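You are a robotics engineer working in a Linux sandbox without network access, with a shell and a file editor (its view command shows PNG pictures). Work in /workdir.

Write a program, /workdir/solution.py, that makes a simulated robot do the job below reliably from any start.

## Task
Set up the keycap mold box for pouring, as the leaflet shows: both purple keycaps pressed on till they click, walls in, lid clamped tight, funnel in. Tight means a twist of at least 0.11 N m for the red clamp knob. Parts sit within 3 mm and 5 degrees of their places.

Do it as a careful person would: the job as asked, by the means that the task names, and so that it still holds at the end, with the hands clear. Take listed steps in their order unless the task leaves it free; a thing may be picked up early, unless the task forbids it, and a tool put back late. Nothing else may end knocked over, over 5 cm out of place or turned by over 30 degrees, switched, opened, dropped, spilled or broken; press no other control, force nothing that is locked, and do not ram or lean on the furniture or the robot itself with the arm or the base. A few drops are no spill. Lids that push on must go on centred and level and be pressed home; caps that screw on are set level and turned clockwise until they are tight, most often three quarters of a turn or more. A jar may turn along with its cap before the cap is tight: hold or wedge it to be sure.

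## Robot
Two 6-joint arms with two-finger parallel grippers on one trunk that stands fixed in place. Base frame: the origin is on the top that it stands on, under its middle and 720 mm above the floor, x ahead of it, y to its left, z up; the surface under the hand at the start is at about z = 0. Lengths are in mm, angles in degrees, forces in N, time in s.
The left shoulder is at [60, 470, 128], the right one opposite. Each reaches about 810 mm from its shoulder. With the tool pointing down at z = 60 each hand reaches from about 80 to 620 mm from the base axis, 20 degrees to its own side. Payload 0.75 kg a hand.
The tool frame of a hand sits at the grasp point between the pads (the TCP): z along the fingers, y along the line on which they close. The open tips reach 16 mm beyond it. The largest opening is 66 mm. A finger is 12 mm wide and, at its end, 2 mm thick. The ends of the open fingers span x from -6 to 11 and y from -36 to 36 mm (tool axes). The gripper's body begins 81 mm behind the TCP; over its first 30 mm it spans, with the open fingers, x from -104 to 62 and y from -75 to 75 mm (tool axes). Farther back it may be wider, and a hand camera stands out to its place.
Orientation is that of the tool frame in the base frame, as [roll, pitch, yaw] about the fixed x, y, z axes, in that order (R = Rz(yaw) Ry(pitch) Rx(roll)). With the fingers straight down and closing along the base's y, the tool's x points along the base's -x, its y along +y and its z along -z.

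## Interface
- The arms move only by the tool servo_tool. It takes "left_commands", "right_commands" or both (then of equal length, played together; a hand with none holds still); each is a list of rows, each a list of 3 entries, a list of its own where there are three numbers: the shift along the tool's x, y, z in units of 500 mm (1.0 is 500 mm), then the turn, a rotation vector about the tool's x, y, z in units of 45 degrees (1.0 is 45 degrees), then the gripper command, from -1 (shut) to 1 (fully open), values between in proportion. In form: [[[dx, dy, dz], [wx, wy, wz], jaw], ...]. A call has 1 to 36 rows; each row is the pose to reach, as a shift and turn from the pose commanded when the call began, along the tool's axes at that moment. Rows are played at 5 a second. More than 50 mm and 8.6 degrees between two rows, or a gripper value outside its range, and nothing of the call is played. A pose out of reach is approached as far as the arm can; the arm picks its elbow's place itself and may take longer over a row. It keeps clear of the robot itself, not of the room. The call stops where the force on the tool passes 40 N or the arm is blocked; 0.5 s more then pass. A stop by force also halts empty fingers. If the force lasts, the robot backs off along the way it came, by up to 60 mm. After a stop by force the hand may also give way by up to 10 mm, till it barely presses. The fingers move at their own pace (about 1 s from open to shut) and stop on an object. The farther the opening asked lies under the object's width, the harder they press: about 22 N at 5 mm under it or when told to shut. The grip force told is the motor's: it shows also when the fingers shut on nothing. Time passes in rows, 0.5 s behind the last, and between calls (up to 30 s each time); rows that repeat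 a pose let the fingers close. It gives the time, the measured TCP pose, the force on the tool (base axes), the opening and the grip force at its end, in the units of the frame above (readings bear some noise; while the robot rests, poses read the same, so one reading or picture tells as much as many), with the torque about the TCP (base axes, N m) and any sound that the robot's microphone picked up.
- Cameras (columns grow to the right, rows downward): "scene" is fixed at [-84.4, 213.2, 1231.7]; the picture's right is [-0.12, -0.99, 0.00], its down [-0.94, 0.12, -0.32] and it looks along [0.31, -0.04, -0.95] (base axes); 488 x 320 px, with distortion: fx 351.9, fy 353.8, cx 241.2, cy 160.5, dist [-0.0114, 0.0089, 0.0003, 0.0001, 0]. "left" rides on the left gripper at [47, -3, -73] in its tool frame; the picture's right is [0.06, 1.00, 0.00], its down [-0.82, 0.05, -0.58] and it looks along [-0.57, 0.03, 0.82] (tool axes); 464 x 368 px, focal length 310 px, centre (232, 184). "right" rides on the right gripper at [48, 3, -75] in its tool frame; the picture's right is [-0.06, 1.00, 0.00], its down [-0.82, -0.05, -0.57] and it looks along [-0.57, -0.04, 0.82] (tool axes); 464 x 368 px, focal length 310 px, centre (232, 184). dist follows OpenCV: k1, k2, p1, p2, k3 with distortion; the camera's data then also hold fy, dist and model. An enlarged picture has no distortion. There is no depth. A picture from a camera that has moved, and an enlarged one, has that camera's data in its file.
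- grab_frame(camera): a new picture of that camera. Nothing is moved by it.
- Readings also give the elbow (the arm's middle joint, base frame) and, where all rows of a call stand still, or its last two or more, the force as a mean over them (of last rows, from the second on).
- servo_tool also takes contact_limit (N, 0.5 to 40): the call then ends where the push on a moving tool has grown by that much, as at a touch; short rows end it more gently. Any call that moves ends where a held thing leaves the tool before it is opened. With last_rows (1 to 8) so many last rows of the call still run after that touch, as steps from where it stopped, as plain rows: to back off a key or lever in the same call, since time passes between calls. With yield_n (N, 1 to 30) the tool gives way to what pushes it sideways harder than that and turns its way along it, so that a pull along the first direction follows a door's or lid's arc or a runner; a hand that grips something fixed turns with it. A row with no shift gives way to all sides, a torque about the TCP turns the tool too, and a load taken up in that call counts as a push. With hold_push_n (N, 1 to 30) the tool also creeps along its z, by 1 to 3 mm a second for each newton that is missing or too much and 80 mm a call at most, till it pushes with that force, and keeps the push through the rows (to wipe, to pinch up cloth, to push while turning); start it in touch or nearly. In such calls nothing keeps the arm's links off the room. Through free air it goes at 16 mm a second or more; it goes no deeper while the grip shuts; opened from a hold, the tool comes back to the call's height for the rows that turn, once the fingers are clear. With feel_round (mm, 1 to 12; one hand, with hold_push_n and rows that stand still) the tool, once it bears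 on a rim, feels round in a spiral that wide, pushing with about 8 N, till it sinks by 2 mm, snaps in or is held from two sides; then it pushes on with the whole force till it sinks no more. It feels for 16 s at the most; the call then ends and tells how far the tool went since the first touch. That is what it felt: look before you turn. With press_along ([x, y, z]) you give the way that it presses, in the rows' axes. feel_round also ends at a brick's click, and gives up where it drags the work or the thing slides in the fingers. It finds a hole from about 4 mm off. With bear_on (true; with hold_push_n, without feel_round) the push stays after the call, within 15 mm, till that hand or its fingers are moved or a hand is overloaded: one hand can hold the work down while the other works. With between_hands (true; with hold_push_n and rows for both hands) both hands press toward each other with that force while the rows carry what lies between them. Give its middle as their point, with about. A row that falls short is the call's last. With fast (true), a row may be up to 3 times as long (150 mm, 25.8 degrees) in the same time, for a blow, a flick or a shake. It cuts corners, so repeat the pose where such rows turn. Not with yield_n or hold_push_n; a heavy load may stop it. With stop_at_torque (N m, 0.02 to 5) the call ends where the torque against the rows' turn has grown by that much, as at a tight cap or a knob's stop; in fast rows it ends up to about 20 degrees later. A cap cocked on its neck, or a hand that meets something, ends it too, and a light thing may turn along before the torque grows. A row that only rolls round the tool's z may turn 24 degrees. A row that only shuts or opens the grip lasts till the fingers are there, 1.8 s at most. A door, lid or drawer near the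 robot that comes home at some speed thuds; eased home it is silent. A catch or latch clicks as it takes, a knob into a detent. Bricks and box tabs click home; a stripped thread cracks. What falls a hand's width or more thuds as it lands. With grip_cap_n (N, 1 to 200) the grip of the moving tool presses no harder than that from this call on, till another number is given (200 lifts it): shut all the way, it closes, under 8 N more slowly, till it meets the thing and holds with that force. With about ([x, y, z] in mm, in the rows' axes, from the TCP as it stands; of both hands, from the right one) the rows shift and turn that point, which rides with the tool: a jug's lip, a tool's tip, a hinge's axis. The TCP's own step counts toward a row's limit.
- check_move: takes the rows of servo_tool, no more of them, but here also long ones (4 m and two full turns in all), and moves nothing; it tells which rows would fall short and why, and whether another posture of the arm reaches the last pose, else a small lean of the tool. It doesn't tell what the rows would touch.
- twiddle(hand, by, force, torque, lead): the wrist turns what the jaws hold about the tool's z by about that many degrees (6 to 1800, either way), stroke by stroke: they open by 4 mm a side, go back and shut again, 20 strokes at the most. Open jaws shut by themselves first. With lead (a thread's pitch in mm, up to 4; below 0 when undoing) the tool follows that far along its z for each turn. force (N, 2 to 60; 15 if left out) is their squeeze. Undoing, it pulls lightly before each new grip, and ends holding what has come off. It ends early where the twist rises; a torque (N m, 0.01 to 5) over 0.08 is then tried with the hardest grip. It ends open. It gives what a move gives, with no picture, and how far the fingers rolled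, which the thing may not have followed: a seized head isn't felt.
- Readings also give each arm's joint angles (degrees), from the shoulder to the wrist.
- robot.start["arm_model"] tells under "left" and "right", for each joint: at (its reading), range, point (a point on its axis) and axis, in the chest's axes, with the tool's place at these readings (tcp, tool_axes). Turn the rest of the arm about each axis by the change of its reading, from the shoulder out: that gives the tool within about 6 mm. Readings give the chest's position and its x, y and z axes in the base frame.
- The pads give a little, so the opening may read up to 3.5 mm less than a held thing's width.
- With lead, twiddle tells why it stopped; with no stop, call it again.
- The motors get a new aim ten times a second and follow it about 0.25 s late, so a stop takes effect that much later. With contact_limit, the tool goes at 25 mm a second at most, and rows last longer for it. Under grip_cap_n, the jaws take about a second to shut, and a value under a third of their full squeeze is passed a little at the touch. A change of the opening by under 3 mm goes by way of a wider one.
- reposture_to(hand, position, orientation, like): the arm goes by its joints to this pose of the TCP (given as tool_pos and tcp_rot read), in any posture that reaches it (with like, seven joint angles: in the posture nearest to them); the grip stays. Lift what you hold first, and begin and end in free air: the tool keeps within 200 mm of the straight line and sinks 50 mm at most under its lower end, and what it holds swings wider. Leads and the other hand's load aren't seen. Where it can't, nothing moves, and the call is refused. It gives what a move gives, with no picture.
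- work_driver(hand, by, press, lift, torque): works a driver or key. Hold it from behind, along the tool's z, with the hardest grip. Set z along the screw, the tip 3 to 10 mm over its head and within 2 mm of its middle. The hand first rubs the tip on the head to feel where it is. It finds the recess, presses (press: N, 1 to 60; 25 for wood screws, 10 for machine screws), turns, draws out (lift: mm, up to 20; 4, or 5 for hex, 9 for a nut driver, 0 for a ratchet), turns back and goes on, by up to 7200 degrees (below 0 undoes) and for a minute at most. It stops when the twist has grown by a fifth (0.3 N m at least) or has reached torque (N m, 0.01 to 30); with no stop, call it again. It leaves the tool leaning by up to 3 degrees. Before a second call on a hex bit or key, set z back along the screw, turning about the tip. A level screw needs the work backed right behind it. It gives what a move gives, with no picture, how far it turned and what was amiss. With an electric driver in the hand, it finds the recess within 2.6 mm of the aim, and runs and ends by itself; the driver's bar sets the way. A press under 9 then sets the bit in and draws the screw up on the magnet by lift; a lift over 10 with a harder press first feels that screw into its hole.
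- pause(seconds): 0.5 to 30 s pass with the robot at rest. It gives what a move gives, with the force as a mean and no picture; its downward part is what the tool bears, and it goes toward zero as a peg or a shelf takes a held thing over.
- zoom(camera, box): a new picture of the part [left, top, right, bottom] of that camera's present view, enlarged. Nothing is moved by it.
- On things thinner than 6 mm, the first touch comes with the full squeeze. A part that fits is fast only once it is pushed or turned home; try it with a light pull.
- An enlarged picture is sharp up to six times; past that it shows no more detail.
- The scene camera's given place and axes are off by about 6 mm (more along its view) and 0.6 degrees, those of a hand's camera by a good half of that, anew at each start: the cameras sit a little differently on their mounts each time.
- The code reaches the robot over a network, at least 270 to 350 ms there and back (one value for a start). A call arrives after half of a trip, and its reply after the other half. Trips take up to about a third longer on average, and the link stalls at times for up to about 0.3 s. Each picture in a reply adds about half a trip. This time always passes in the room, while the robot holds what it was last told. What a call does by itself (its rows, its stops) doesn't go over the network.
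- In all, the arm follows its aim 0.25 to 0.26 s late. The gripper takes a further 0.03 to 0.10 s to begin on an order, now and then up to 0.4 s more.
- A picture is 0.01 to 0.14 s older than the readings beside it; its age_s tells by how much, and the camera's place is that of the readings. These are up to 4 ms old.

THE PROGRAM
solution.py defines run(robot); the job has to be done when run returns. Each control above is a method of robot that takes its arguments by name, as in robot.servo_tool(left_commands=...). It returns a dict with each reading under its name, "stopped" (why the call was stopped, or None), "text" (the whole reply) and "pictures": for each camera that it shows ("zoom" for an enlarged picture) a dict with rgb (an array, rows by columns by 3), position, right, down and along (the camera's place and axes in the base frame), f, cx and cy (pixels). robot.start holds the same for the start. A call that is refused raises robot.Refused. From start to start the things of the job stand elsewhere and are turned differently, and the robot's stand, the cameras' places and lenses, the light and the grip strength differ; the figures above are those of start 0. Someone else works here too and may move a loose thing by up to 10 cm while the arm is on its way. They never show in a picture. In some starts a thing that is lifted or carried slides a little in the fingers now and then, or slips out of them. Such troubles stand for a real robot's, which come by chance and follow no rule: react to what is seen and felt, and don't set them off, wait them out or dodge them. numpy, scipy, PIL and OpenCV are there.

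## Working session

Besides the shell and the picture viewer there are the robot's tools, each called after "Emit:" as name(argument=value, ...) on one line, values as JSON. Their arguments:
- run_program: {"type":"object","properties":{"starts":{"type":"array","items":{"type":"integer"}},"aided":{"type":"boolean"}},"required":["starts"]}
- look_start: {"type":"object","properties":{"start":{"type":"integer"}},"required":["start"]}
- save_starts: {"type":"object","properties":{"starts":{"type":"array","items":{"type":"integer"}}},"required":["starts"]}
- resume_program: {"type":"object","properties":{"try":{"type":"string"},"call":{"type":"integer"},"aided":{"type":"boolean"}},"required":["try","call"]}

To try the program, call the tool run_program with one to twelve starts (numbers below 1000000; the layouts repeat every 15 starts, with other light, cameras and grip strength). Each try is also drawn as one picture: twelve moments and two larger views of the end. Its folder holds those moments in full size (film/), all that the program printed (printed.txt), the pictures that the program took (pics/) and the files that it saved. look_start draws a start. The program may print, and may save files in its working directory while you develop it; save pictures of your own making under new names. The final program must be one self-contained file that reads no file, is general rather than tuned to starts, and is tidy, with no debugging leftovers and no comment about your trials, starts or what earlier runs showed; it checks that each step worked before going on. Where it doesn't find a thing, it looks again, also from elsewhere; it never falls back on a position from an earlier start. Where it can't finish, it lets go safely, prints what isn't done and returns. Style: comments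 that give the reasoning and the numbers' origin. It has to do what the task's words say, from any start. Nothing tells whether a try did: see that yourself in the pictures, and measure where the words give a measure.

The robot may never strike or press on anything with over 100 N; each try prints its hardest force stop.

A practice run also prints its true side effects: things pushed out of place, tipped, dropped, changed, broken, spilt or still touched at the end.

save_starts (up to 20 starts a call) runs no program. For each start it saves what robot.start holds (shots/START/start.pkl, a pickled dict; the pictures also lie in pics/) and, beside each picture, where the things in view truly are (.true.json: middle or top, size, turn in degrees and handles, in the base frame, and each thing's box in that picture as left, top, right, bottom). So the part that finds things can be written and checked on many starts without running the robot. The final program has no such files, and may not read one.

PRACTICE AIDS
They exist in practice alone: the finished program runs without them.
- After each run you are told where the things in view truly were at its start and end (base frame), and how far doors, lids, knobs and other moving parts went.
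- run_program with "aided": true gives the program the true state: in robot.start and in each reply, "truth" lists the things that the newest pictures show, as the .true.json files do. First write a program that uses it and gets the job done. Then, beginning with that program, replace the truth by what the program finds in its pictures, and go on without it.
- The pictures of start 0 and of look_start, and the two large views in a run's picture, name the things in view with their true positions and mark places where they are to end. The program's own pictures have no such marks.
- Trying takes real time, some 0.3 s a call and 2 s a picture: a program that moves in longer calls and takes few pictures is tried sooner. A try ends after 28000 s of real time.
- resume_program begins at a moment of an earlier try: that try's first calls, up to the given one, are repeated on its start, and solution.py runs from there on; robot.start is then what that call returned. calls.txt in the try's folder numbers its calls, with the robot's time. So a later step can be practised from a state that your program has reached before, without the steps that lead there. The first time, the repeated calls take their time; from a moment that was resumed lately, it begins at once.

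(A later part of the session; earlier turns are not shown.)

```bash
cd /workdir/dev; cat p6_arm.py p7_bench.py
```

```text
# A joint rests short of its aim: by its sag under the arm's weight, and by its slack against its
# last motion, from friction. Degrees, from comparing aims with readings after free moves; the
# shoulder's figures hold at 400 mm of reach and grow with it.
SAG = np.array([0.0, -0.95, -0.42, 0.0, 0.0, 0.05])
SLACK = np.array([0.18, 0.66, 0.42, 0.18, 0.24, 0.2])


class Arm:
    """One arm and its camera. Poses are true ones: the readings with the joints' offsets added."""

    def __init__(self, robot, side):
        self.robot, self.side = robot, side
        self.chain = Chain(robot.start["arm_model"][side], robot.start["chest position"])
        self.offsets = np.zeros(6)
        self.read(robot.start)
        self.aim = self.joints + self.lag(self.joints)      # what the motors are believed to have been told last
        self.goal = self.pose               # where that aim was meant to bring the tool
        self.jaw = OPEN
        self.load = None                    # the part in the fingers, with its pose in the tool's frame
        self.sounds = []                    # what the microphone has picked up
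        self.given_mount = inv(self.pose) @ given_camera(robot.start["pictures"][side])
        self.mount = self.given_mount
        self.frame = Picture(robot.start["pictures"][side], np.eye(4))

    def read(self, reply):
        rotation = Rotation.from_euler("xyz", reply[self.side + "_tcp_rot"], degrees=True).as_matrix()
        self.joints = self.chain.inverse(pose(rotation, reply[self.side + "_tool_pos"]))
        self.opening = reply[self.side + "_gripper_width"]
        self.reply = reply

    @property
    def pose(self):
        return self.chain.forward(self.joints + self.offsets)

    def solve(self, T):
        return self.chain.inverse(T) - self.offsets

    def room(self, T):
        """How many degrees the joints have to spare at a pose; below zero it is out of reach."""
        q = self.solve(T)
        return min((q - LOWEST).min(), (HIGHEST - q).min())

    def play(self, aims, **options):
        """Send joint aims as rows, within the rows' limits. Tells whether all were played."""
        poses = [self.chain.forward(self.aim)]
        for aim in aims:
            poses += line(poses[-1], self.chain.forward(aim), 48, 8.2)
        for first in range(0, len(poses) - 1, 36):
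            if not self.send([inv(poses[first]) @ T for T in poses[first + 1:first + 37]], **options):
                return False
        self.aim = aims[-1]
        return True

    def send(self, steps, **options):
        """Play poses, given from the one last commanded, as one call. Tells whether all were played."""
        jaw = float(np.clip(2 * self.jaw / OPEN - 1, -1, 1))
        rows = [[(T[:3, 3] / 500).tolist(), (np.degrees(rotvec(T)) / 45).tolist(), jaw] for T in steps]
        self.read(self.robot.servo_tool(**{self.side + "_commands": rows}, **options))
        self.sounds += [line for line in self.reply["text"].splitlines() if "sound" in line or "hear" in line]
        if self.reply["stopped"]:
            note("STOP", self.reply["stopped"])
            self.aim, self.goal = self.joints + self.lag(self.joints), self.pose
        return not self.reply["stopped"]

    def roll(self, degrees, rate, **options):
        """Turn the wrist alone, clockwise seen from behind, by `rate` degrees a row."""
        while abs(degrees) > 0.1:
            part = np.clip(degrees, -min(170, 35 * rate), min(170, 35 * rate))
            angles = np.linspace(0, part, int(np.ceil(abs(part) / rate)) + 1)[1:]
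            aim = self.aim.copy()
            done = self.send([turn(EZ, a) for a in angles], **options)
            self.aim = np.r_[aim[:5], aim[5] - part if done else self.joints[5]]
            self.goal = self.pose
            if not done:
                return False
            degrees -= part
        return True

    def lag(self, q, way=0):
        """How far past q to aim for the joints to come to q, moving this way (each from -1 to 1)."""
        reach = self.chain.upper * np.sin(np.radians(q[1] + self.chain.kink)) + self.chain.fore * np.sin(np.radians(q[1] + q[2]))
        return (SAG + SLACK * way) * np.array([1, max(reach, 200) / 400, 1, 1, 1, 1])

    def follow(self, path, rest=1):
        """Go through joint positions in free air, aiming past each by what the joints fall short."""
        ways = np.clip(np.diff([self.joints] + list(path), axis=0) / 0.2, -1, 1)
        aims = [q + self.lag(q, way) for q, way in zip(path, ways)]
        done = self.play(aims + aims[-1:] * rest)
        # The robot doesn't tell its aim, but in free air that lies within the slack of the reading.
        self.aim = np.clip(self.aim, *(self.joints + self.lag(self.joints, way) for way in (-1, 1)))
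        self.goal = self.pose
        return done

    def move(self, T, step=30.0):
        """Go straight to a pose in free air, `step` mm a row."""
        return self.follow([self.solve(P) for P in line(self.pose, T, step)])

    def approach(self, T, back):
        """Come to a pose exactly, from `back` (a vector) before it.

        Friction makes small reversals unpredictable, so every joint comes from one side, in ever
        shorter steps, and each step is corrected by what the one before fell short.
        """
        goal = self.solve(T)
        lead = self.solve(shift(*back) @ T) - goal
        side = np.where(np.abs(lead) > SLACK, np.sign(lead), np.where(self.joints > goal, 1, -1))
        lead = side * np.maximum(np.abs(lead), 3 * SLACK)
        if not self.move(self.chain.forward(goal + lead + self.offsets)):
            return False
        bias = self.lag(goal, -side)
        for share in (0.55, 0.27, 0.1, 0.0):
            if not self.play([goal + share * lead + bias] * 2):
                return False
            bias = bias + 0.8 * (goal + share * lead - self.joints)
        self.goal = T
        return True

    def go_on(self, *goals, step=2.0):
        """Go on from the last exact goal through others, with the same allowance for the joints' lag.

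        Where something is in the way, the arm presses on it with about 1.5 N for each mm.
        """
        bias = self.aim - self.solve(self.goal)
        aims = [self.solve(P) + bias for A, B in zip((self.goal,) + goals, goals) for P in line(A, B, step)]
        self.goal = goals[-1]
        return self.play(aims + aims[-1:])

    def hold_still(self, rows=1, **options):
        return self.play([self.aim] * rows, **options)

    def set_jaw(self, width):
        self.jaw = width
        self.hold_still(5)

    def look(self, box=None):
        """A picture from the hand's camera, or an enlarged one of a part of its view."""
        if box is None:
            data = self.robot.grab_frame(camera=self.side)["pictures"][self.side]
        else:
            data = self.robot.zoom(camera=self.side, box=[float(v) for v in box])["pictures"]["zoom"]
        # The picture carries the camera's place by the readings, so these are fresh as well.
        self.joints = self.chain.inverse(given_camera(data) @ inv(self.given_mount))
        picture = Picture(data, self.pose @ self.mount)
        picture.blockers = [(hand_shape(round(min(self.opening, OPEN))), self.pose)]
        return picture

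    def look_at(self, points, margin=20):
        """A picture enlarged so far that these points just fill it, four times at the most."""
        pixels = np.clip(self.frame.project(apply(inv(self.pose @ self.mount), points)), 0, self.frame.size)
        low, high = pixels.min(0) - margin, pixels.max(0) + margin
        half = self.frame.size * np.clip(np.max((high - low) / self.frame.size), 0.25, 1) / 2
        middle = np.clip((low + high) / 2, half, self.frame.size - half)
        return self.look(np.r_[middle - half, middle + half] if half[0] < 0.45 * self.frame.size[0] else None)

    def find_mount(self, data):
        """Find where the camera truly sits on the hand, from a picture of the open fingers."""
        picture = Picture(data, self.given_mount)
        starts = [shift(*(self.given_mount[:3, 2] * depth + EY * across)) for depth in (-10, 0, 10) for across in (-3, 3)]
        best = max((fit(hand_shape(OPEN), start, picture, 6, spread=(6, 6, 10, 1, 1, 1)) for start in starts),
                   key=lambda found: found.score)
        self.mount = inv(best.pose) @ self.given_mount
        return best.score > 0.8
# ======================================================================================
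# The bench: what stands where, and moving the arms clear of it
# ======================================================================================

WORK_AREA = np.array([[-20, -420], [600, 640]])     # the table top between the arms, as far as they reach
CLEAR_HEIGHT = 90.0                                 # above the studs and above everything that lies about


class Trouble(Exception):
    """A step went wrong; the text says how."""


class Thing:
    def __init__(self, shape, T, kind=None, score=1.0):
        self.shape, self.pose, self.kind, self.score = shape, T, kind, score

    @property
    def solid(self):
        return self.shape, self.pose

    @property
    def middle(self):
        return apply(self.pose, self.kind.middle if self.kind else (0, 0, 20))

    @property
    def corners(self):
        return apply(self.pose, self.shape.corners)


def in_work_area(point):
    return bool(np.all((point[:2] > WORK_AREA[0]) & (point[:2] < WORK_AREA[1])))


def scene_picture(robot):
    """The scene camera's view of the work area, put together from tiles enlarged three times."""
    whole = robot.grab_frame(camera="scene")["pictures"]["scene"]
    coarse = Picture(whole)
    outline = coarse.project([(x, y, z) for x in WORK_AREA[:, 0] for y in WORK_AREA[:, 1] for z in (0, 100)]
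                             + [(520, 500, 270)])
    low, high = np.clip([outline.min(0), outline.max(0)], 0, coarse.size - 1).astype(int)
    tile, size = coarse.size / 3, tuple(int(n) for n in 3 * (high - low))
    centre = 3 * (np.array([whole["cx"], whole["cy"]]) - low)
    plain = cv2.resize(coarse.rgb[low[1]:high[1], low[0]:high[0]], size).astype(np.float32)
    canvas = plain.copy()
    counts = np.ceil((high - low) / tile - 0.05).astype(int)
    for corner in itertools.product(*(np.linspace(low[a], max(high[a] - tile[a], low[a]), counts[a]) for a in (0, 1))):
        corner = np.minimum(corner, coarse.size - tile)
        part = robot.zoom(camera="scene", box=np.r_[corner, corner + tile].tolist())["pictures"]["zoom"]
        ratio = 3 * whole["f"] / part["f"]
        warp = np.c_[ratio * np.eye(2), centre - 0.5 - ratio * (np.array([part["cx"], part["cy"]]) - 0.5)]
        image = cv2.warpAffine(part["rgb"][:, :, :3], warp, size, flags=cv2.INTER_CUBIC, borderMode=cv2.BORDER_REPLICATE)
        covered = cv2.dilate(cv2.warpAffine(np.ones(part["rgb"].shape[:2], np.uint8), warp, size), np.ones((7, 7))) > 0
        # Each tile has its own exposure; the plain picture gives a common one.
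        canvas[covered] = image[covered] * np.median((plain[covered].sum(1) + 1) / (image[covered].sum(1) + 1.0))
    return Picture(dict(whole, rgb=np.clip(canvas, 0, 255).astype(np.uint8), f=3 * whole["f"], cx=centre[0], cy=centre[1]))


class Bench:
    def __init__(self, robot):
        self.robot = robot
        self.arms = [Arm(robot, side) for side in ("left", "right")]
        self.trunk = Thing(trunk_shape(), np.eye(4))
        self.leaflet = self.board = self.mold = None        # the mold is the base with all that is on it
        self.loose = []
        self.fitted = []                    # (kind, place) of the parts on the mold
        self.mirages = []                   # (kind, point) where the scene camera saw a part that wasn't there
        self.scene_error = np.eye(4)

    # ---------------------------------------------------------------- room to move

    def things(self, without=None):
        return [thing for thing in [self.trunk, self.leaflet, self.board, self.mold] + self.loose
                if thing is not None and thing is not without]

    def clearance(self, T, opening, without=None, load=None):
        """How far (up to 40 mm) the hand at a pose, with what it carries, is from everything."""
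        near = apply(T, finger_points(round(opening)))
        if load is not None:
            near = np.vstack([near, apply(T, load.corners)])
        body = apply(T, BODY_POINTS)
        gap = min(near[:, 2].min(), body[:, 2].min() - 2, 40)
        for thing in self.things(without):
            back = inv(thing.pose)
            # The body's points are 15 mm apart, and the leaflet's place is known only roughly.
            spare = 15 if thing is self.leaflet else 0
            gap = min(gap, thing.shape.distance(apply(back, near), 40 + spare) - spare,
                      thing.shape.distance(apply(back, body), 46 + spare) - 6 - spare)
        return gap

    def inside_board(self, points):
        """How far points are inside the board's outline; below zero they are over the table."""
        return np.min(BOARD_HALF - np.abs(apply(inv(self.board.pose), points)[..., :2]), axis=-1)

    def height(self, thing):
        """How far a thing seems to float above the table or the board."""
        corners = thing.corners
        points = np.vstack([a + (corners - a) * share for a in corners[:8] for share in np.linspace(0.1, 1, 10)])
        return (points[:, 2] - BOARD_TOP * (self.inside_board(points) > 0)).min() - thing.shape.corners[:, 2].min()

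    def travel(self, arm, T):
        """Bring the hand to a pose above the things, lifting the arm on the way as far as it needs."""
        start, goal = arm.joints, arm.solve(T)
        count = int(np.ceil(max(np.abs(goal - start).max() / 7, apart(arm.pose, T)[0] / 36, 1)))
        best = None
        for lift in (0, 4, 8, 14, 22, 32):
            raised = np.array([0, -lift, 0, 0, lift * (max(start[4], goal[4]) + lift < 120), 0])
            steps = int(np.ceil(lift / 4))
            path = [*np.linspace(start, start + raised, steps + 1), *np.linspace(start + raised, goal + raised, count + 1)[1:],
                    *np.linspace(goal + raised, goal, steps + 1)[1:]]
            poses = [arm.chain.forward(q + arm.offsets) for q in path]
            gaps = [min(self.clearance(P, arm.jaw, load=arm.load), P[2, 3] - 60) for P in poses]
            margin = min(gaps) - min(gaps[0] - 2, gaps[-1] - 2, 20)
            if best is None or margin > best[0]:
                best = margin, path
            if margin > 0:
                break
        if best[0] < 0: note("tight travel", best[0])
        if not arm.follow(best[1][1:]) or apart(arm.pose, T)[0] > 25:
            raise Trouble(f"the {arm.side} arm didn't get where it was sent ({arm.reply['stopped']})")

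    def park(self, arm):
        """Draw the arm in over its own side, out of the other's way and of the scene camera's view."""
        out = np.sign(arm.chain.shoulder[1])
        T = shift(*arm.chain.shoulder[:2], 300) @ turn(EZ, 55 * out) @ shift(x=190) @ turn(EY, 180)
        if apart(arm.pose, T)[0] > 30:
            self.travel(arm, T)

    def use(self, arm):
        """Make room for an arm by parking the other."""
        for other in self.arms:
            if other is not arm:
                self.park(other)

    def viewpoints(self, arm, target, distance):
        """Poses, clear of everything, in which the hand's camera has a point just above the fingertips."""
        sight = arm.mount[:3, :3] @ arm.frame.ray((arm.frame.centre[0], 95))
        poses = []
        for yaw, (pitch, roll) in itertools.product(range(0, 360, 30), ((0, 0), (-22, 12), (-22, -12), (18, 0), (-35, 0))):
            T = turn(EZ, yaw) @ turn(EY, 180 + pitch) @ turn(EX, roll)
            T = shift(*(target - apply(T, arm.mount[:3, 3] + distance * sight))) @ T
            if arm.room(T) > 2 and T[2, 3] > CLEAR_HEIGHT + TIP_Z and self.clearance(T, OPEN, load=arm.load) > 25:
                poses.append(T)
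        return poses

    # ---------------------------------------------------------------- finding things

    def overview(self):
        """The scene camera's picture, with both arms out of the way."""
        for arm in self.arms:
            self.park(arm)
        picture = scene_picture(self.robot)
        picture.camera = self.scene_error @ picture.camera
        return picture

    def survey(self):
        """Find what the scene camera shows. Its place is only roughly known, so all is 20 mm off at worst."""
        picture = self.overview()
        facing = turn(EZ, -90)      # the leaflet and the board stand so that the robot can read them
        self.leaflet = self.seek(leaflet_shape(), picture, shift(520, 450, 0) @ facing, (130, 230), range(-24, 25, 3), 8)
        self.board = self.seek(board_shape(), picture, shift(290, 100, 0) @ facing, (130, 230), range(-18, 19, 2), 8)
        self.board.pose = shift(*self.board.pose[:2, 3]) @ turn(EZ, heading(self.board.pose[:3, 0]))
        self.mold = self.seek(base_shape(), picture, shift(240, 80, 5), (220, 280), range(0, 180, 6), 6)
        for kind in KINDS:
            self.notice(kind, picture)
        show(picture, [t.solid for t in self.things()[1:]], "scene")

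    @staticmethod
    def seek(shape, picture, *where):
        found = search(shape, picture, *where)
        return Thing(shape, found.pose, score=found.score)

    def notice(self, kind, picture, least=0.12):
        """Enter the loose parts of one kind that a picture shows, and return them."""
        def allowed(point):
            # The leaflet has pictures of the parts, and parts that are in their places are not loose.
            frames = [inv(self.mold.pose @ place) for other, place in self.fitted if other is kind]
            return (in_work_area(point) and picture.shows(point, -1e4, [self.leaflet.solid])[0]
                    and not any(kind.shape.hides(apply(F, [point]), apply(F, picture.eye), 4)[0] for F in frames))

        if kind is LID:     # it is as white as the table, so only its edges tell
            fits = [search(kind.shape, picture, shift(280, 60, 12), (220, 360), range(0, 180, 5), 6)]
            fits = [found for found in fits if found.score > 0.5]
        else:
            fits = spot(kind, picture, [self.mold.solid], allowed=allowed)
        seen = [Thing(kind.shape, found.pose, kind, found.score) for found in fits if found.score > least]
        self.loose = [old for old in self.loose if old.kind is not kind
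                      or all(norm(old.middle - new.middle) > 28 for new in seen)] + seen
        return seen

    def settle(self, thing, picture, reach):
        """Refine a loose part's pose. A picture tells depth and tilt poorly, so resting level is preferred."""
        kind, options = thing.kind, dict(paint=thing.kind.paint, others=[self.mold.solid])
        best = fit(kind.shape, thing.pose, picture, reach, (6, 6, 6, 12, 12, 12), **options)
        merit = best.score - 0.1
        note("  free", round(best.score, 2), best.count, d6(best.pose, thing.pose), "tilt", tilt(best.pose), "z", best.pose[2, 3])
        inside = self.inside_board(thing.middle)
        attitude, pixel = kind.levelled(best.pose), picture.project(apply(best.pose, kind.middle))
        for level in [0] * int(inside < 10) + [BOARD_TOP] * int(inside > -10) + [RAIL_TOP] * int(kind is LID):
            found = fit(kind.shape, on_ray(kind, attitude, picture, pixel, level), picture, reach, (6, 6, 0.4, 0.2, 0.2, 8), **options)
            note("  level", level, round(found.score, 2), d6(found.pose, thing.pose), "z", found.pose[2, 3])
            if found.score > merit:
                best, merit = found, found.score
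        thing.pose, thing.score = best.pose, best.score

    def locate(self, thing, picture, span, others=()):
        """Fit the mold or the lid anew in a hand's picture, searching up to `span` mm round its place."""
        found = refit(thing.shape, thing.pose, picture, 4, (4, 4, 1, 0.4, 0.4, 2), others=others)
        for reach, turns, step in ((30, range(-12, 13, 4), 3), (130, range(-90, 90, 5), 5)):
            if found.score < 0.62 and reach <= span:
                other = search(thing.shape, picture, thing.pose, (reach, reach), turns, step, others)
                found = max(found, other, key=lambda one: one.score)
        return found

    def calibrate(self, arm):
        """Find the offsets of an arm's joints from pictures of one thing, taken in very different postures."""
        self.use(arm)
        lid = [thing for thing in self.loose if thing.kind is LID]
        distance, thing, poses = max(((distance, thing, self.viewpoints(arm, thing.middle, distance))
                                      for distance in (215, 290) for thing in [self.mold] + lid),
                                     key=lambda choice: min(len(choice[2]), 24))
        joints = np.array([arm.solve(T) for T in poses]) * [1, 1, 1, 2, 2, 0.5]
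        chosen = [int(np.argmin(np.abs(joints[:, 3]) + np.abs(joints[:, 5])))]
        while len(chosen) < min(6, len(poses)):
            chosen.append(int(np.argmax(np.linalg.norm(joints[:, None] - joints[chosen], axis=2).min(1))))
        views, before = [], thing.pose
        for index in chosen[:1] + sorted(chosen[1:], key=lambda i: joints[i, 5]):
            self.travel(arm, poses[index])
            picture = arm.look_at(thing.corners, 70 if len(views) < 2 else 12)
            found = fit(thing.shape, self.locate(thing, picture, 130).pose, picture, 2)
            if found.score > 0.55:
                # No picture is trusted to better than 0.3 mm and 0.2 degrees.
                spread = np.linalg.inv(found.weight) + np.diag(np.r_[[0.3] * 3, np.radians([0.2] * 3)] ** 2)
                views.append((arm.joints, inv(arm.pose) @ found.pose, np.linalg.cholesky(np.linalg.inv(spread)).T))
                thing.pose = found.pose
                misfit = self.solve_offsets(arm, thing, views)
        note("calibrated", arm.side, distance, thing is self.mold, len(poses), len(views), misfit, arm.offsets, thing.pose[:3, 3], tilt(thing.pose))
        if len(views) < 4 or misfit > 2:
            raise Trouble(f"the {arm.side} arm's pictures don't agree")
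        return thing, shift(*(thing.pose - before)[:2, 3])

    def solve_offsets(self, arm, thing, views):
        """The offsets with which all views show the thing at one place, resting where it should."""
        usual = np.array([0.5, 0.6, 0.6, 1.0, 1.0, 3.0])      # degrees, from the task's 2 to 6 at the fingers
        guess = thing.pose
        level = guess[2, 3] - self.height(thing) + (RAIL_TOP - BOARD_TOP) * (thing.kind is LID)

        def misses(x):
            T = nudge(guess, x[6:])
            parts = [root @ difference(arm.chain.forward(q + x[:6]) @ seen, T) for q, seen, root in views]
            return np.concatenate(parts + [x[:6] / usual, [(T[2, 3] - level) / 0.7]])

        result = least_squares(misses, np.r_[arm.offsets, np.zeros(6)], x_scale=[1] * 9 + [0.01] * 3)
        arm.offsets, thing.pose = result.x[:6], nudge(guess, result.x[6:])
        return float(np.sqrt(np.mean(result.fun ** 2)))

    def get_ready(self):
        """Calibrate the cameras and the arms, and find the things."""
        for arm in self.arms:
            if not arm.find_mount(self.robot.start["pictures"][arm.side]):
                note("mount doubtful", arm.side)
        self.survey()
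        # What the first arm finds of one thing's place tells the scene camera's error for all.
        gauge, self.scene_error = self.calibrate(self.arms[1])
        for thing in self.things(gauge)[1:]:
            thing.pose = self.scene_error @ thing.pose
        self.calibrate(self.arms[0])
```

```bash
cd /workdir/dev; cat p8_job.py p9_job.py rec.py build.sh
```

```text
# ======================================================================================
# Planning how a part gets to its place
# ======================================================================================

# A plan's station is where the part is set down to be taken anew, or None if it goes straight in.
Plan = collections.namedtuple("Plan", "cost arm grasp pick opening station")


def above(T, low):
    """T raised so far that `low`, the height of its load's lowest point, clears everything."""
    return shift(z=max(CLEAR_HEIGHT - low, 25)) @ T


def drawn_back(T):
    """The tool drawn back along its fingers till their tips clear everything."""
    return T @ shift(z=-np.clip((CLEAR_HEIGHT + TIP_Z - T[2, 3]) / max(-T[2, 2], 0.6), 50, 110))


def strain(arm, poses):
    """What it costs an arm to take these poses: nothing with joints to spare, no end out of reach."""
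    room = np.inf
    for T in poses:
        room = min(room, arm.room(T))
        if room < 0:
            return np.inf
    return max(12 - room, 0) / 6 + abs(arm.solve(poses[0])[5]) / 300


class Planner(Bench):
    def pick_options(self, arm, thing, grasp, without):
        """The cheapest way for an arm to take a thing in one grasp: cost, tool pose, opening."""
        options = []
        for twin in thing.kind.twins:
            T = thing.pose @ twin @ grasp.pose
            if tilt(T) > 124 and abs(T[2, 1]) < 0.55:       # fingers at most 56 degrees from straight down, jaws about level
                cost = strain(arm, [T, drawn_back(T), shift(z=60) @ T]) + abs(T[2, 1]) * 6
                if cost < np.inf:
                    options.append((cost + np.abs(arm.solve(T) - arm.joints)[3:].max() / 200, T))
        best = np.inf, None, None
        raised = shift(z=np.clip(-self.height(thing), 0, 5)) if options else None
        for (cost, T), spare in itertools.product(sorted(options, key=lambda option: option[0]), (7, 4)):
            cost, opening = cost + (7 - spare) / 2, min(grasp.width + 2 * spare, OPEN)
            if cost < best[0] and all(self.clearance(raised @ T @ shift(z=-back), opening, without) > 1.2 for back in (0, 8, 30, 80)):
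                cost += max(6 - self.clearance(shift(z=4) @ raised @ T, opening, without), 0) / 2
                if cost < best[0]:
                    best = cost, T, opening
        return best

    def place_options(self, arm, kind, held, width, target, without=None):
        """The cheapest way to bring a held part (its pose in the tool's frame) to a target: cost, twin."""
        best = np.inf, None
        for twin in kind.twins:
            T = target @ twin @ inv(held)
            high = above(T, target[2, 3])
            cost = strain(arm, [T, high, shift(z=kind.entry + 25) @ T])
            if cost < best[0] and min(self.clearance(P, width + 4, without) for P in (T, high)) > 0.4:
                cost += max(4 - self.clearance(shift(z=3) @ T, width + 4, without), 0) / 2
                if cost < best[0]:
                    best = cost, twin
        return best

    def stations(self, thing):
        """Poses in which a part may be set down: on free spots near it, near the mold and between the arms."""
        kind, spots = thing.kind, []
        for x, y in itertools.product(range(120, 520, 20), range(-260, 440, 20)):
            inside = self.inside_board((x, y, 0))
            point = np.array([x, y, BOARD_TOP * (inside > 0)])
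            room = min(other.shape.distance(apply(inv(other.pose), [point + 8.5 * EZ]) , 200) for other in self.things(thing)
                       if other is not self.board)
            spots.append((min(room, abs(inside) + 10) - kind.radius, point))
        free = [point for room, point in spots if room > min(45, max(spot[0] for spot in spots) - 10)]
        points = {tuple(min(free, key=lambda point: norm(point - near))) for near in (thing.middle, self.mold.middle, (280, 0, 0))}
        return [Thing(kind.shape, kind.resting(attitude, np.array(point)), kind)
                for point in points for rest in kind.rests for attitude in kind.attitudes(rest, 30)]

    def plan(self, thing, place):
        """The first step of the cheapest way to bring a part to its place, or None."""
        kind, target = thing.kind, self.mold.pose @ place
        holds = list(itertools.product(self.arms, sorted(kind.grasps, key=lambda grasp: grasp.cost)))

        @functools.lru_cache(maxsize=None)
        def finish(index):
            arm, grasp = holds[index]
            return self.place_options(arm, kind, inv(grasp.pose), grasp.width, target, thing)[0] if grasp.direct else np.inf

        def cheapest(onward):
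            best = Plan(np.inf, *[None] * 5)
            for index, (arm, grasp) in enumerate(holds):
                if grasp.cost < best.cost and onward(index)[0] + grasp.cost < best.cost:
                    cost, T, opening = self.pick_options(arm, thing, grasp, thing)
                    cost += grasp.cost + onward(index)[0]
                    if cost < best.cost:
                        best = Plan(cost, arm, grasp, T, opening, onward(index)[1])
            return best if best.arm else None

        best = cheapest(lambda index: (finish(index), None))
        if best is None:
            # Work back from the place: what it costs to go on from each station, and from each hold.
            stations = self.stations(thing)
            links = np.array([[self.pick_options(arm, station, grasp, thing)[0] for arm, grasp in holds] for station in stations])
            onward = [(finish(index), None) for index in range(len(holds))]
            for _ in range(4):
                leave = (links + [cost + grasp.cost for (cost, _), (_, grasp) in zip(onward, holds)]).min(1)
                through = links + leave[:, None] + 10
                onward = [min(old, (column.min(), stations[column.argmin()]), key=lambda way: way[0])
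                          for old, column in zip(onward, through.T)]
            best = cheapest(onward.__getitem__)
        return best
# ======================================================================================
# The job
# ======================================================================================


class Job(Planner):
    # ---------------------------------------------------------------- taking a part

    def find(self, kind):
        """A loose part of this kind; if none is known, look for one."""
        def known():
            return [thing for thing in self.loose if thing.kind is kind]

        if not known():
            self.notice(kind, self.overview())
        if not known():
            raise Trouble(f"no {kind.name} is to be seen")
        return max(known(), key=lambda thing: thing.score)

    def look_for(self, arm, thing):
        """Find a part anew from above it. Someone may have moved it."""
        kind, picture = thing.kind, arm.look()
        self.board.pose = fit(self.board.shape, self.board.pose, picture, 5, (2, 2, 0.1, 0.05, 0.05, 0.4), others=[self.mold.solid]).pose
        self.loose.remove(thing)
        if kind is LID:
            found = self.locate(thing, picture, 130)
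            seen = [Thing(kind.shape, found.pose, kind, found.score)] * (found.score > 0.55)
            self.loose += seen
        else:
            seen = self.notice(kind, picture, 0.25)
        if not seen:
            show(picture, [self.board.solid], f"no {kind.name}")
            raise Trouble(f"the {kind.name} isn't where it was")
        thing = min(seen, key=lambda one: norm(one.middle - thing.middle))
        self.settle(thing, picture, 3)
        show(picture, [one.solid for one in seen] + [self.board.solid], f"{kind.name} {[round(one.score, 2) for one in seen]}")
        return thing

    def pick(self, thing, place):
        """Take a part up, in a grasp that brings it to its place or on its way there."""
        kind = thing.kind
        plan = self.plan(thing, place)
        for _ in range(4):
            if plan is None:
                raise Trouble(f"no grasp takes the {kind.name} to its place")
            arm = plan.arm
            self.use(arm)
            arm.jaw = OPEN
            self.travel(arm, drawn_back(plan.pick))
            before, thing = thing, self.look_for(arm, thing)
            plan = self.plan(thing, place)
            if plan and plan.arm is arm and norm(thing.middle - before.middle) < 30:
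                break
        else:
            raise Trouble(f"the {kind.name} doesn't stay in one place")
        arm.jaw = plan.opening
        self.travel(arm, drawn_back(plan.pick))
        arm.move(plan.pick @ shift(z=-32))
        arm.hold_still(2)
        picture = arm.look_at(thing.corners, 30)
        self.settle(thing, picture, 4)
        show(picture, [thing.solid], f"close {thing.score:.2f}")
        T = min((thing.pose @ twin @ plan.grasp.pose for twin in kind.twins), key=lambda T: apart(T, plan.pick)[1])
        note("pick", kind.name, arm.side, round(plan.cost, 1), "lean", 180 - tilt(T), "tilt", tilt(thing.pose), "height", self.height(thing), d6(T, plan.pick), "station", plan.station is not None)
        truth(thing, arm)
        if thing.score < 0.45 or apart(T, plan.pick)[0] > 10:
            raise Trouble(f"the {kind.name} isn't where it was")
        if not arm.approach(T, -22 * T[:3, 2]):
            raise Trouble(f"the fingers met something on their way to the {kind.name}")
        held = inv(arm.pose) @ thing.pose @ (inv(thing.pose) @ T @ inv(plan.grasp.pose))
        note("  at", d6(arm.pose, T))
        arm.set_jaw(0)
        self.loose.remove(thing)
        # The fingers centre the part between them.
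        held[1, 3] = inv(plan.grasp.pose)[1, 3]
        arm.load, arm.grasp = Thing(kind.shape, held, kind), plan.grasp
        note("  grip", arm.opening, arm.reply[arm.side + "_grip_force"], d6(arm.pose, T))
        self.check_grip(arm)
        arm.move(shift(z=14) @ T, 5)
        arm.move(shift(z=60) @ T, 15)
        self.check_grip(arm)
        picture = arm.look_at(apply(arm.pose, arm.load.corners))
        if self.see_load(arm, picture) < 0.4:
            raise Trouble(f"the {kind.name} isn't in the fingers as it should be")
        show(picture, [(kind.shape, arm.pose @ arm.load.pose)], "held")
        return plan

    @staticmethod
    def check_grip(arm):
        # The pads give, so the opening reads up to 3.5 mm less than the part's width.
        if not -3.6 < arm.opening - arm.grasp.width < 2:
            raise Trouble(f"the fingers don't hold the {arm.load.kind.name}")

    @staticmethod
    def see_load(arm, picture):
        """Find how the part sits in the fingers, where it may have slid."""
        load = arm.load
        found = refit(load.shape, load.pose, picture.seen_from(arm.pose), 3, (1, 0.5, 1, 1, 1, 1), paint=load.kind.paint)
        note("  in hand", round(found.score, 2), found.count, d6(found.pose, load.pose))
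        if found.score > 0.4:
            load.pose = found.pose
        return found.score

    # ---------------------------------------------------------------- putting it in

    def see_both(self, arm):
        """Find the held part and the mold in one picture, so that the arm's errors drop out."""
        self.check_grip(arm)
        picture = arm.look()
        self.see_load(arm, picture)
        held = arm.load.shape, arm.pose @ arm.load.pose
        found = self.locate(self.mold, picture, 130, [held])
        note("  mold", round(found.score, 2), found.count, d6(found.pose, self.mold.pose))
        show(picture, [(self.mold.shape, found.pose), held], f"both {found.score:.2f}")
        if found.score < 0.55:
            raise Trouble("the mold isn't where it was")
        self.mold.pose = found.pose

    def tool_at(self, arm, place, height, x=0.0, y=0.0):
        """The tool's pose that holds the part this far from its place."""
        return self.mold.pose @ shift(x, y, height) @ place @ inv(arm.load.pose)

    def miss(self, arm, place):
        """How far the held part is beside its place, at the worst end of its foot, and how far above it."""
        kind = arm.load.kind
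        foot = kind.shape.corners[kind.shape.corners[:, 2] < 1] * (not kind.round)
        off = apply(inv(self.mold.pose) @ arm.pose @ arm.load.pose, foot) - apply(place, foot)
        return np.linalg.norm(off[:, :2], axis=1).max(), off[:, 2].mean()

    def line_up(self, arm, place):
        """Bring the held part just above where it goes in, to within the 0.7 mm that the bevels take up."""
        for _ in range(3):
            arm.approach(self.tool_at(arm, place, arm.load.kind.entry + 4), 18 * self.mold.pose[:3, 2])
            if arm.load.kind is not LID:
                self.see_both(arm)
            note("  lined up", np.array(self.miss(arm, place)))
            truth(arm.load, arm, self.mold)
            if self.miss(arm, place)[0] < 0.7:
                break

    def work_down(self, arm, place, height, slack):
        """Press the held part down to within `slack` of a height, circling wider and wider if it catches."""
        for radius in (0, 1.5, 3):
            around = np.radians(np.arange(0, 720 * (radius > 0), 45))
            arm.go_on(*[self.tool_at(arm, place, height - 4, radius * np.cos(a), radius * np.sin(a)) for a in around],
                      self.tool_at(arm, place, height - 5))
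            note("  down", height, radius, np.array(self.miss(arm, place)), arm.reply[arm.side + "_wrist_force"], arm.sounds)
            truth(arm.load, arm, self.mold)
            self.check_grip(arm)
            if self.miss(arm, place)[1] < height + slack:
                return True
        return False

    def insert(self, arm, place):
        """Bring the held part into its place."""
        kind = arm.load.kind
        twin = self.place_options(arm, kind, arm.load.pose, arm.grasp.width, self.mold.pose @ place)[1]
        if twin is None:
            raise Trouble(f"the {kind.name} can't be put in as it is held")
        place = place @ twin
        for _ in range(5):
            T = above(self.tool_at(arm, place, 0), self.mold.pose[2, 3] + place[2, 3])
            if kind is LID:     # it would hide the mold, so the look is taken from beside it
                T = max((T @ shift(y=y) for y in (65, -65)), key=lambda P: min(arm.room(P), self.clearance(P, OPEN, load=arm.load)))
            self.travel(arm, T)
            self.see_both(arm)
            self.line_up(arm, place)
            arm.sounds = []
            if kind is KEYCAP:
                self.work_down(arm, place, 0, 1.5)
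                for depth in (8, 12, 16, 20):
                    if not arm.sounds:
                        arm.go_on(self.tool_at(arm, place, -depth))
                        note("  press", depth, np.array(self.miss(arm, place)), arm.reply[arm.side + "_wrist_force"], arm.sounds)
                        truth(arm.load, arm, self.mold)
                if arm.sounds or self.miss(arm, place)[1] < 1:
                    self.see_both(arm)
                    return
            elif self.work_down(arm, place, kind.entry - 5, 2.5) and self.work_down(arm, place, kind.seat - 1, 2.5):
                self.see_both(arm)
                note("  in", np.array(self.miss(arm, place)))
                if self.miss(arm, place)[1] < kind.seat + 2:
                    return
            arm.move(self.tool_at(arm, place, kind.entry + 15), 5)
        raise Trouble(f"the {kind.name} doesn't go in")

    def let_go(self, arm):
        """Ease the press, open the fingers a little and draw them back."""
        arm.go_on(shift(z=-0.5) @ arm.pose, step=4)
        arm.load = None
        arm.set_jaw(min(arm.grasp.width + 8, OPEN))

    def withdraw(self, arm):
        T = arm.pose
        arm.move(T @ shift(z=-15), 5)
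        arm.move(drawn_back(T), 15)

    def put_down(self, arm, station):
        """Set the held part down on a free spot."""
        kind = arm.load.kind
        T = self.pick_options(arm, station, arm.grasp, None)[1]
        T = T @ inv(arm.grasp.pose) @ inv(arm.load.pose)
        self.travel(arm, above(T, station.pose[2, 3]))
        arm.approach(shift(z=2) @ T, 18 * EZ)
        arm.go_on(shift(z=-2) @ T, step=1)
        self.check_grip(arm)
        self.loose.append(station)
        self.let_go(arm)
        self.withdraw(arm)

    def tighten(self, arm, place):
        grasp = grasps((-TIP_X, 0, 7), 25.5, (3,), (0,))[0].pose
        tools = [self.mold.pose @ shift(z=KNOB.seat) @ place @ twin @ grasp for twin in KNOB.twins]
        T = min(tools, key=lambda T: apart(T, arm.pose)[1])
        arm.set_jaw(36)
        arm.approach(T, 15 * EZ)
        turned = 0
        for stroke in range(10):
            arm.roll(arm.joints[5] - 160, 23)
            arm.go_on(shift(z=-0.9 * (stroke > 0)) @ arm.pose)
            arm.set_jaw(0)
            note("  stroke", stroke, arm.opening, arm.reply[arm.side + "_torque"]); truth(Thing(KNOB.shape, inv(grasp), KNOB), arm, self.mold)
            start = arm.joints[5]
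            done = arm.roll(320, 10, stop_at_torque=0.15)
            turned += start - arm.joints[5]
            note("  turned", turned, arm.reply[arm.side + "_torque"], arm.sounds); truth(Thing(KNOB.shape, inv(grasp), KNOB), arm, self.mold)
            if not done:
                break
            arm.set_jaw(36)
        for k in range(10):
            if arm.joints[5] > -168:
                arm.roll(3, 3); arm.hold_still(2)
                note("  more", arm.aim[5], arm.joints[5], arm.reply[arm.side + "_torque"], arm.sounds); truth(Thing(KNOB.shape, inv(grasp), KNOB), arm, self.mold)
        arm.roll(arm.aim[5] - arm.joints[5], 5)
        arm.set_jaw(36)

    def inspect(self, arm, kind, place):
        """Whether a part is seen to sit in its place."""
        arm.set_jaw(OPEN)
        picture = arm.look()
        found = self.locate(self.mold, picture, 30, [(kind.shape, self.mold.pose @ place)])
        if found.score > 0.55:
            self.mold.pose = found.pose
        part = fit(kind.shape, place, picture.seen_from(self.mold.pose), 4, (0.5, 0.5, 4, 1, 1, 1), kind.paint, [(self.mold.shape, np.eye(4))])
        note("  after", round(found.score, 2), round(part.score, 2), part.count, d6(part.pose, place))
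        show(picture, [self.mold.solid, (kind.shape, self.mold.pose @ part.pose)], "after")
        return part.score > 0.5 and apart(part.pose, place)[0] < 2.5

    def recover(self):
        for arm in self.arms:
            if arm.load is not None:
                arm.load = None
                arm.set_jaw(OPEN)
            if arm.pose[2, 3] < 100:
                self.withdraw(arm)

    def install(self, kind, place):
        for _ in range(4):
            try:
                plan = self.pick(self.find(kind), place)
                arm = plan.arm
                if plan.station is not None:
                    self.put_down(arm, plan.station)
                    continue
                self.insert(arm, place)
                self.let_go(arm)
                if kind is KNOB:
                    self.tighten(arm, place)
                self.withdraw(arm)
                good = self.inspect(arm, kind, place)
                print(kind.name, good, end="; ")
                self.mold.shape.add(kind.shape, place)
                self.fitted.append((kind, place))
                return
            except Trouble as trouble:
                print("!", trouble, end="; ")
                note("TROUBLE", trouble)
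                dump(self)
                self.recover()


def work(robot):
    job = Job(robot)
    job.get_ready()
    for kind in KINDS:
        for place in kind.places:
            note("=====", kind.name)
            job.install(kind, place)
    job.overview()


import pickle, time, os
LOG = []
class Rec:
    """development recorder"""
    def __init__(s, robot): s._r = robot; s.start = robot.start; s.Refused = robot.Refused; s.truth = {}; s.note(robot.start); s.n = 0
    def note(s, r):
        for a in (r.get('truth') or []): s.truth[(a['name'], a.get('id', tuple(np.round(a['centre'], -1))))] = a
    def __getattr__(s, name):
        f = getattr(s._r, name)
        def call(**kw):
            r = f(**kw); s.n += 1; s.last = r
            LOG.append(dict(n=s.n, call=name, kw={k: v for k, v in kw.items() if 'commands' not in k}, r={k: v for k, v in r.items() if k != 'pictures'}))
            return r
        return call
def keep(name, obj): pickle.dump(obj, open(name + '.pkl', 'wb'))
def pic_data(p): return dict(rgb=p.rgb, f=p.f, cx=p.centre[0] + .5, cy=p.centre[1] + .5, position=p.eye, right=p.camera[:3, 0], down=p.camera[:3, 1], along=p.camera[:3, 2])
np.set_printoptions(precision=2, suppress=True, linewidth=200)
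def tool_at(x, y, z, yaw=0, lean=0): return shift(x, y, z) @ turn(EZ, yaw) @ turn(EY, 180 + lean)
def d6(A, B): return difference(A, B) * [1, 1, 1, 57.3, 57.3, 57.3]
NOTES = []
ROBOT = []
def note(*a):
    with open('notes.txt', 'a') as f: print(ROBOT[0].n if ROBOT else '', *[round(float(x), 2) if isinstance(x, float) else x for x in a], file=f)
SHOWN = []
def show(picture, items, text=''):
    k = len(SHOWN); SHOWN.append(1); im = cv2.resize(picture.rgb, None, fx=1.5, fy=1.5, interpolation=cv2.INTER_CUBIC)
    for j, (shape, T) in enumerate(items):
        pl, px, ac, to, rim, _ = visible_edges(shape, T, picture, [it for i, it in enumerate(items) if i != j])
        for p in px[::2]: cv2.circle(im, tuple(np.round(((p + 0.5) * 1.5 - 0.5) * 16).astype(int)), 13, [(0, 255, 0), (255, 255, 0), (255, 0, 255), (0, 255, 255)][j % 4], -1, cv2.LINE_AA, 4)
    cv2.putText(im, f'{k} {text}', (4, im.shape[0] - 8), 0, .6, (255, 255, 255), 2)
    cv2.imwrite(f'v{k:03d}.jpg', im[:, :, ::-1]); note(f'v{k:03d}', text)
    keep(f'v{k:03d}', dict(pic=pic_data(picture), items=[T for s, T in items], tool=picture.blockers[0][1] if picture.blockers else None, opening=2 * abs(picture.blockers[0][0].edges[0, 1]) if picture.blockers else None, text=text))

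NAMES = {'keycap': 'keycap', 'long wall': 'long mold', 'short wall': 'short mold', 'lid': 'mold lid', 'knob': 'knob', 'funnel': 'funnel'}
def truth(thing, arm, mold=None):
    tr = ROBOT[0].last.get('truth')
    if not tr: return
    mid = thing.middle if mold is None else apply(arm.pose, thing.middle)
    c = [a for a in tr if NAMES[thing.kind.name] in a['name']]
    if not c: return
    a = min(c, key=lambda a: norm(mid - a['centre'])); b = [b for b in tr if 'box base' in b['name']]
    if mold is None or not b: return note('    TRUE', a['centre'], a['yaw'], a['tilt'], 'est-true', mid - a['centre'])
    b = b[0]; rel = apply(turn(EZ, -b['yaw']), np.array(a['centre']) - b['centre']) + [0, 0, 33]
    note('    TRUE rel', rel, 'yaw', a['yaw'] - b['yaw'], 'tilt', a['tilt'], 'base', b['centre'], b['yaw'], b['tilt'], 'est rel', apply(inv(mold.pose), mid))
DUMPS = []
def dump(J):
    DUMPS.append(1)
    keep(f'state{len(DUMPS)}', dict(arms=[dict(offsets=a.offsets, mount=a.mount, joints=a.joints) for a in J.arms], leaflet=J.leaflet.pose, board=J.board.pose, mold=J.mold.pose,
        loose=[(t.kind.name, t.pose, t.score) for t in J.loose], fitted=[(k.name, p) for k, p in J.fitted]))
def run(robot):
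    robot = Rec(robot); ROBOT.append(robot)
    try: work(robot)
    finally: keep('log', LOG)
#!/bin/bash
# build.sh extra... : library modules + extras -> solution.py
cd /workdir/dev
python3 - "$@" <<'P'
import sys,glob
parts=[open(f).read().strip('\n') for f in sorted(glob.glob('p[0-9]*.py'))+sys.argv[1:]]
open('/workdir/solution.py','w').write('\n\n\n'.join(parts)+'\n')
P
python3 -m pyflakes /workdir/solution.py 2>/dev/null | head; python3 -c "import ast;ast.parse(open('/workdir/solution.py').read())"
```

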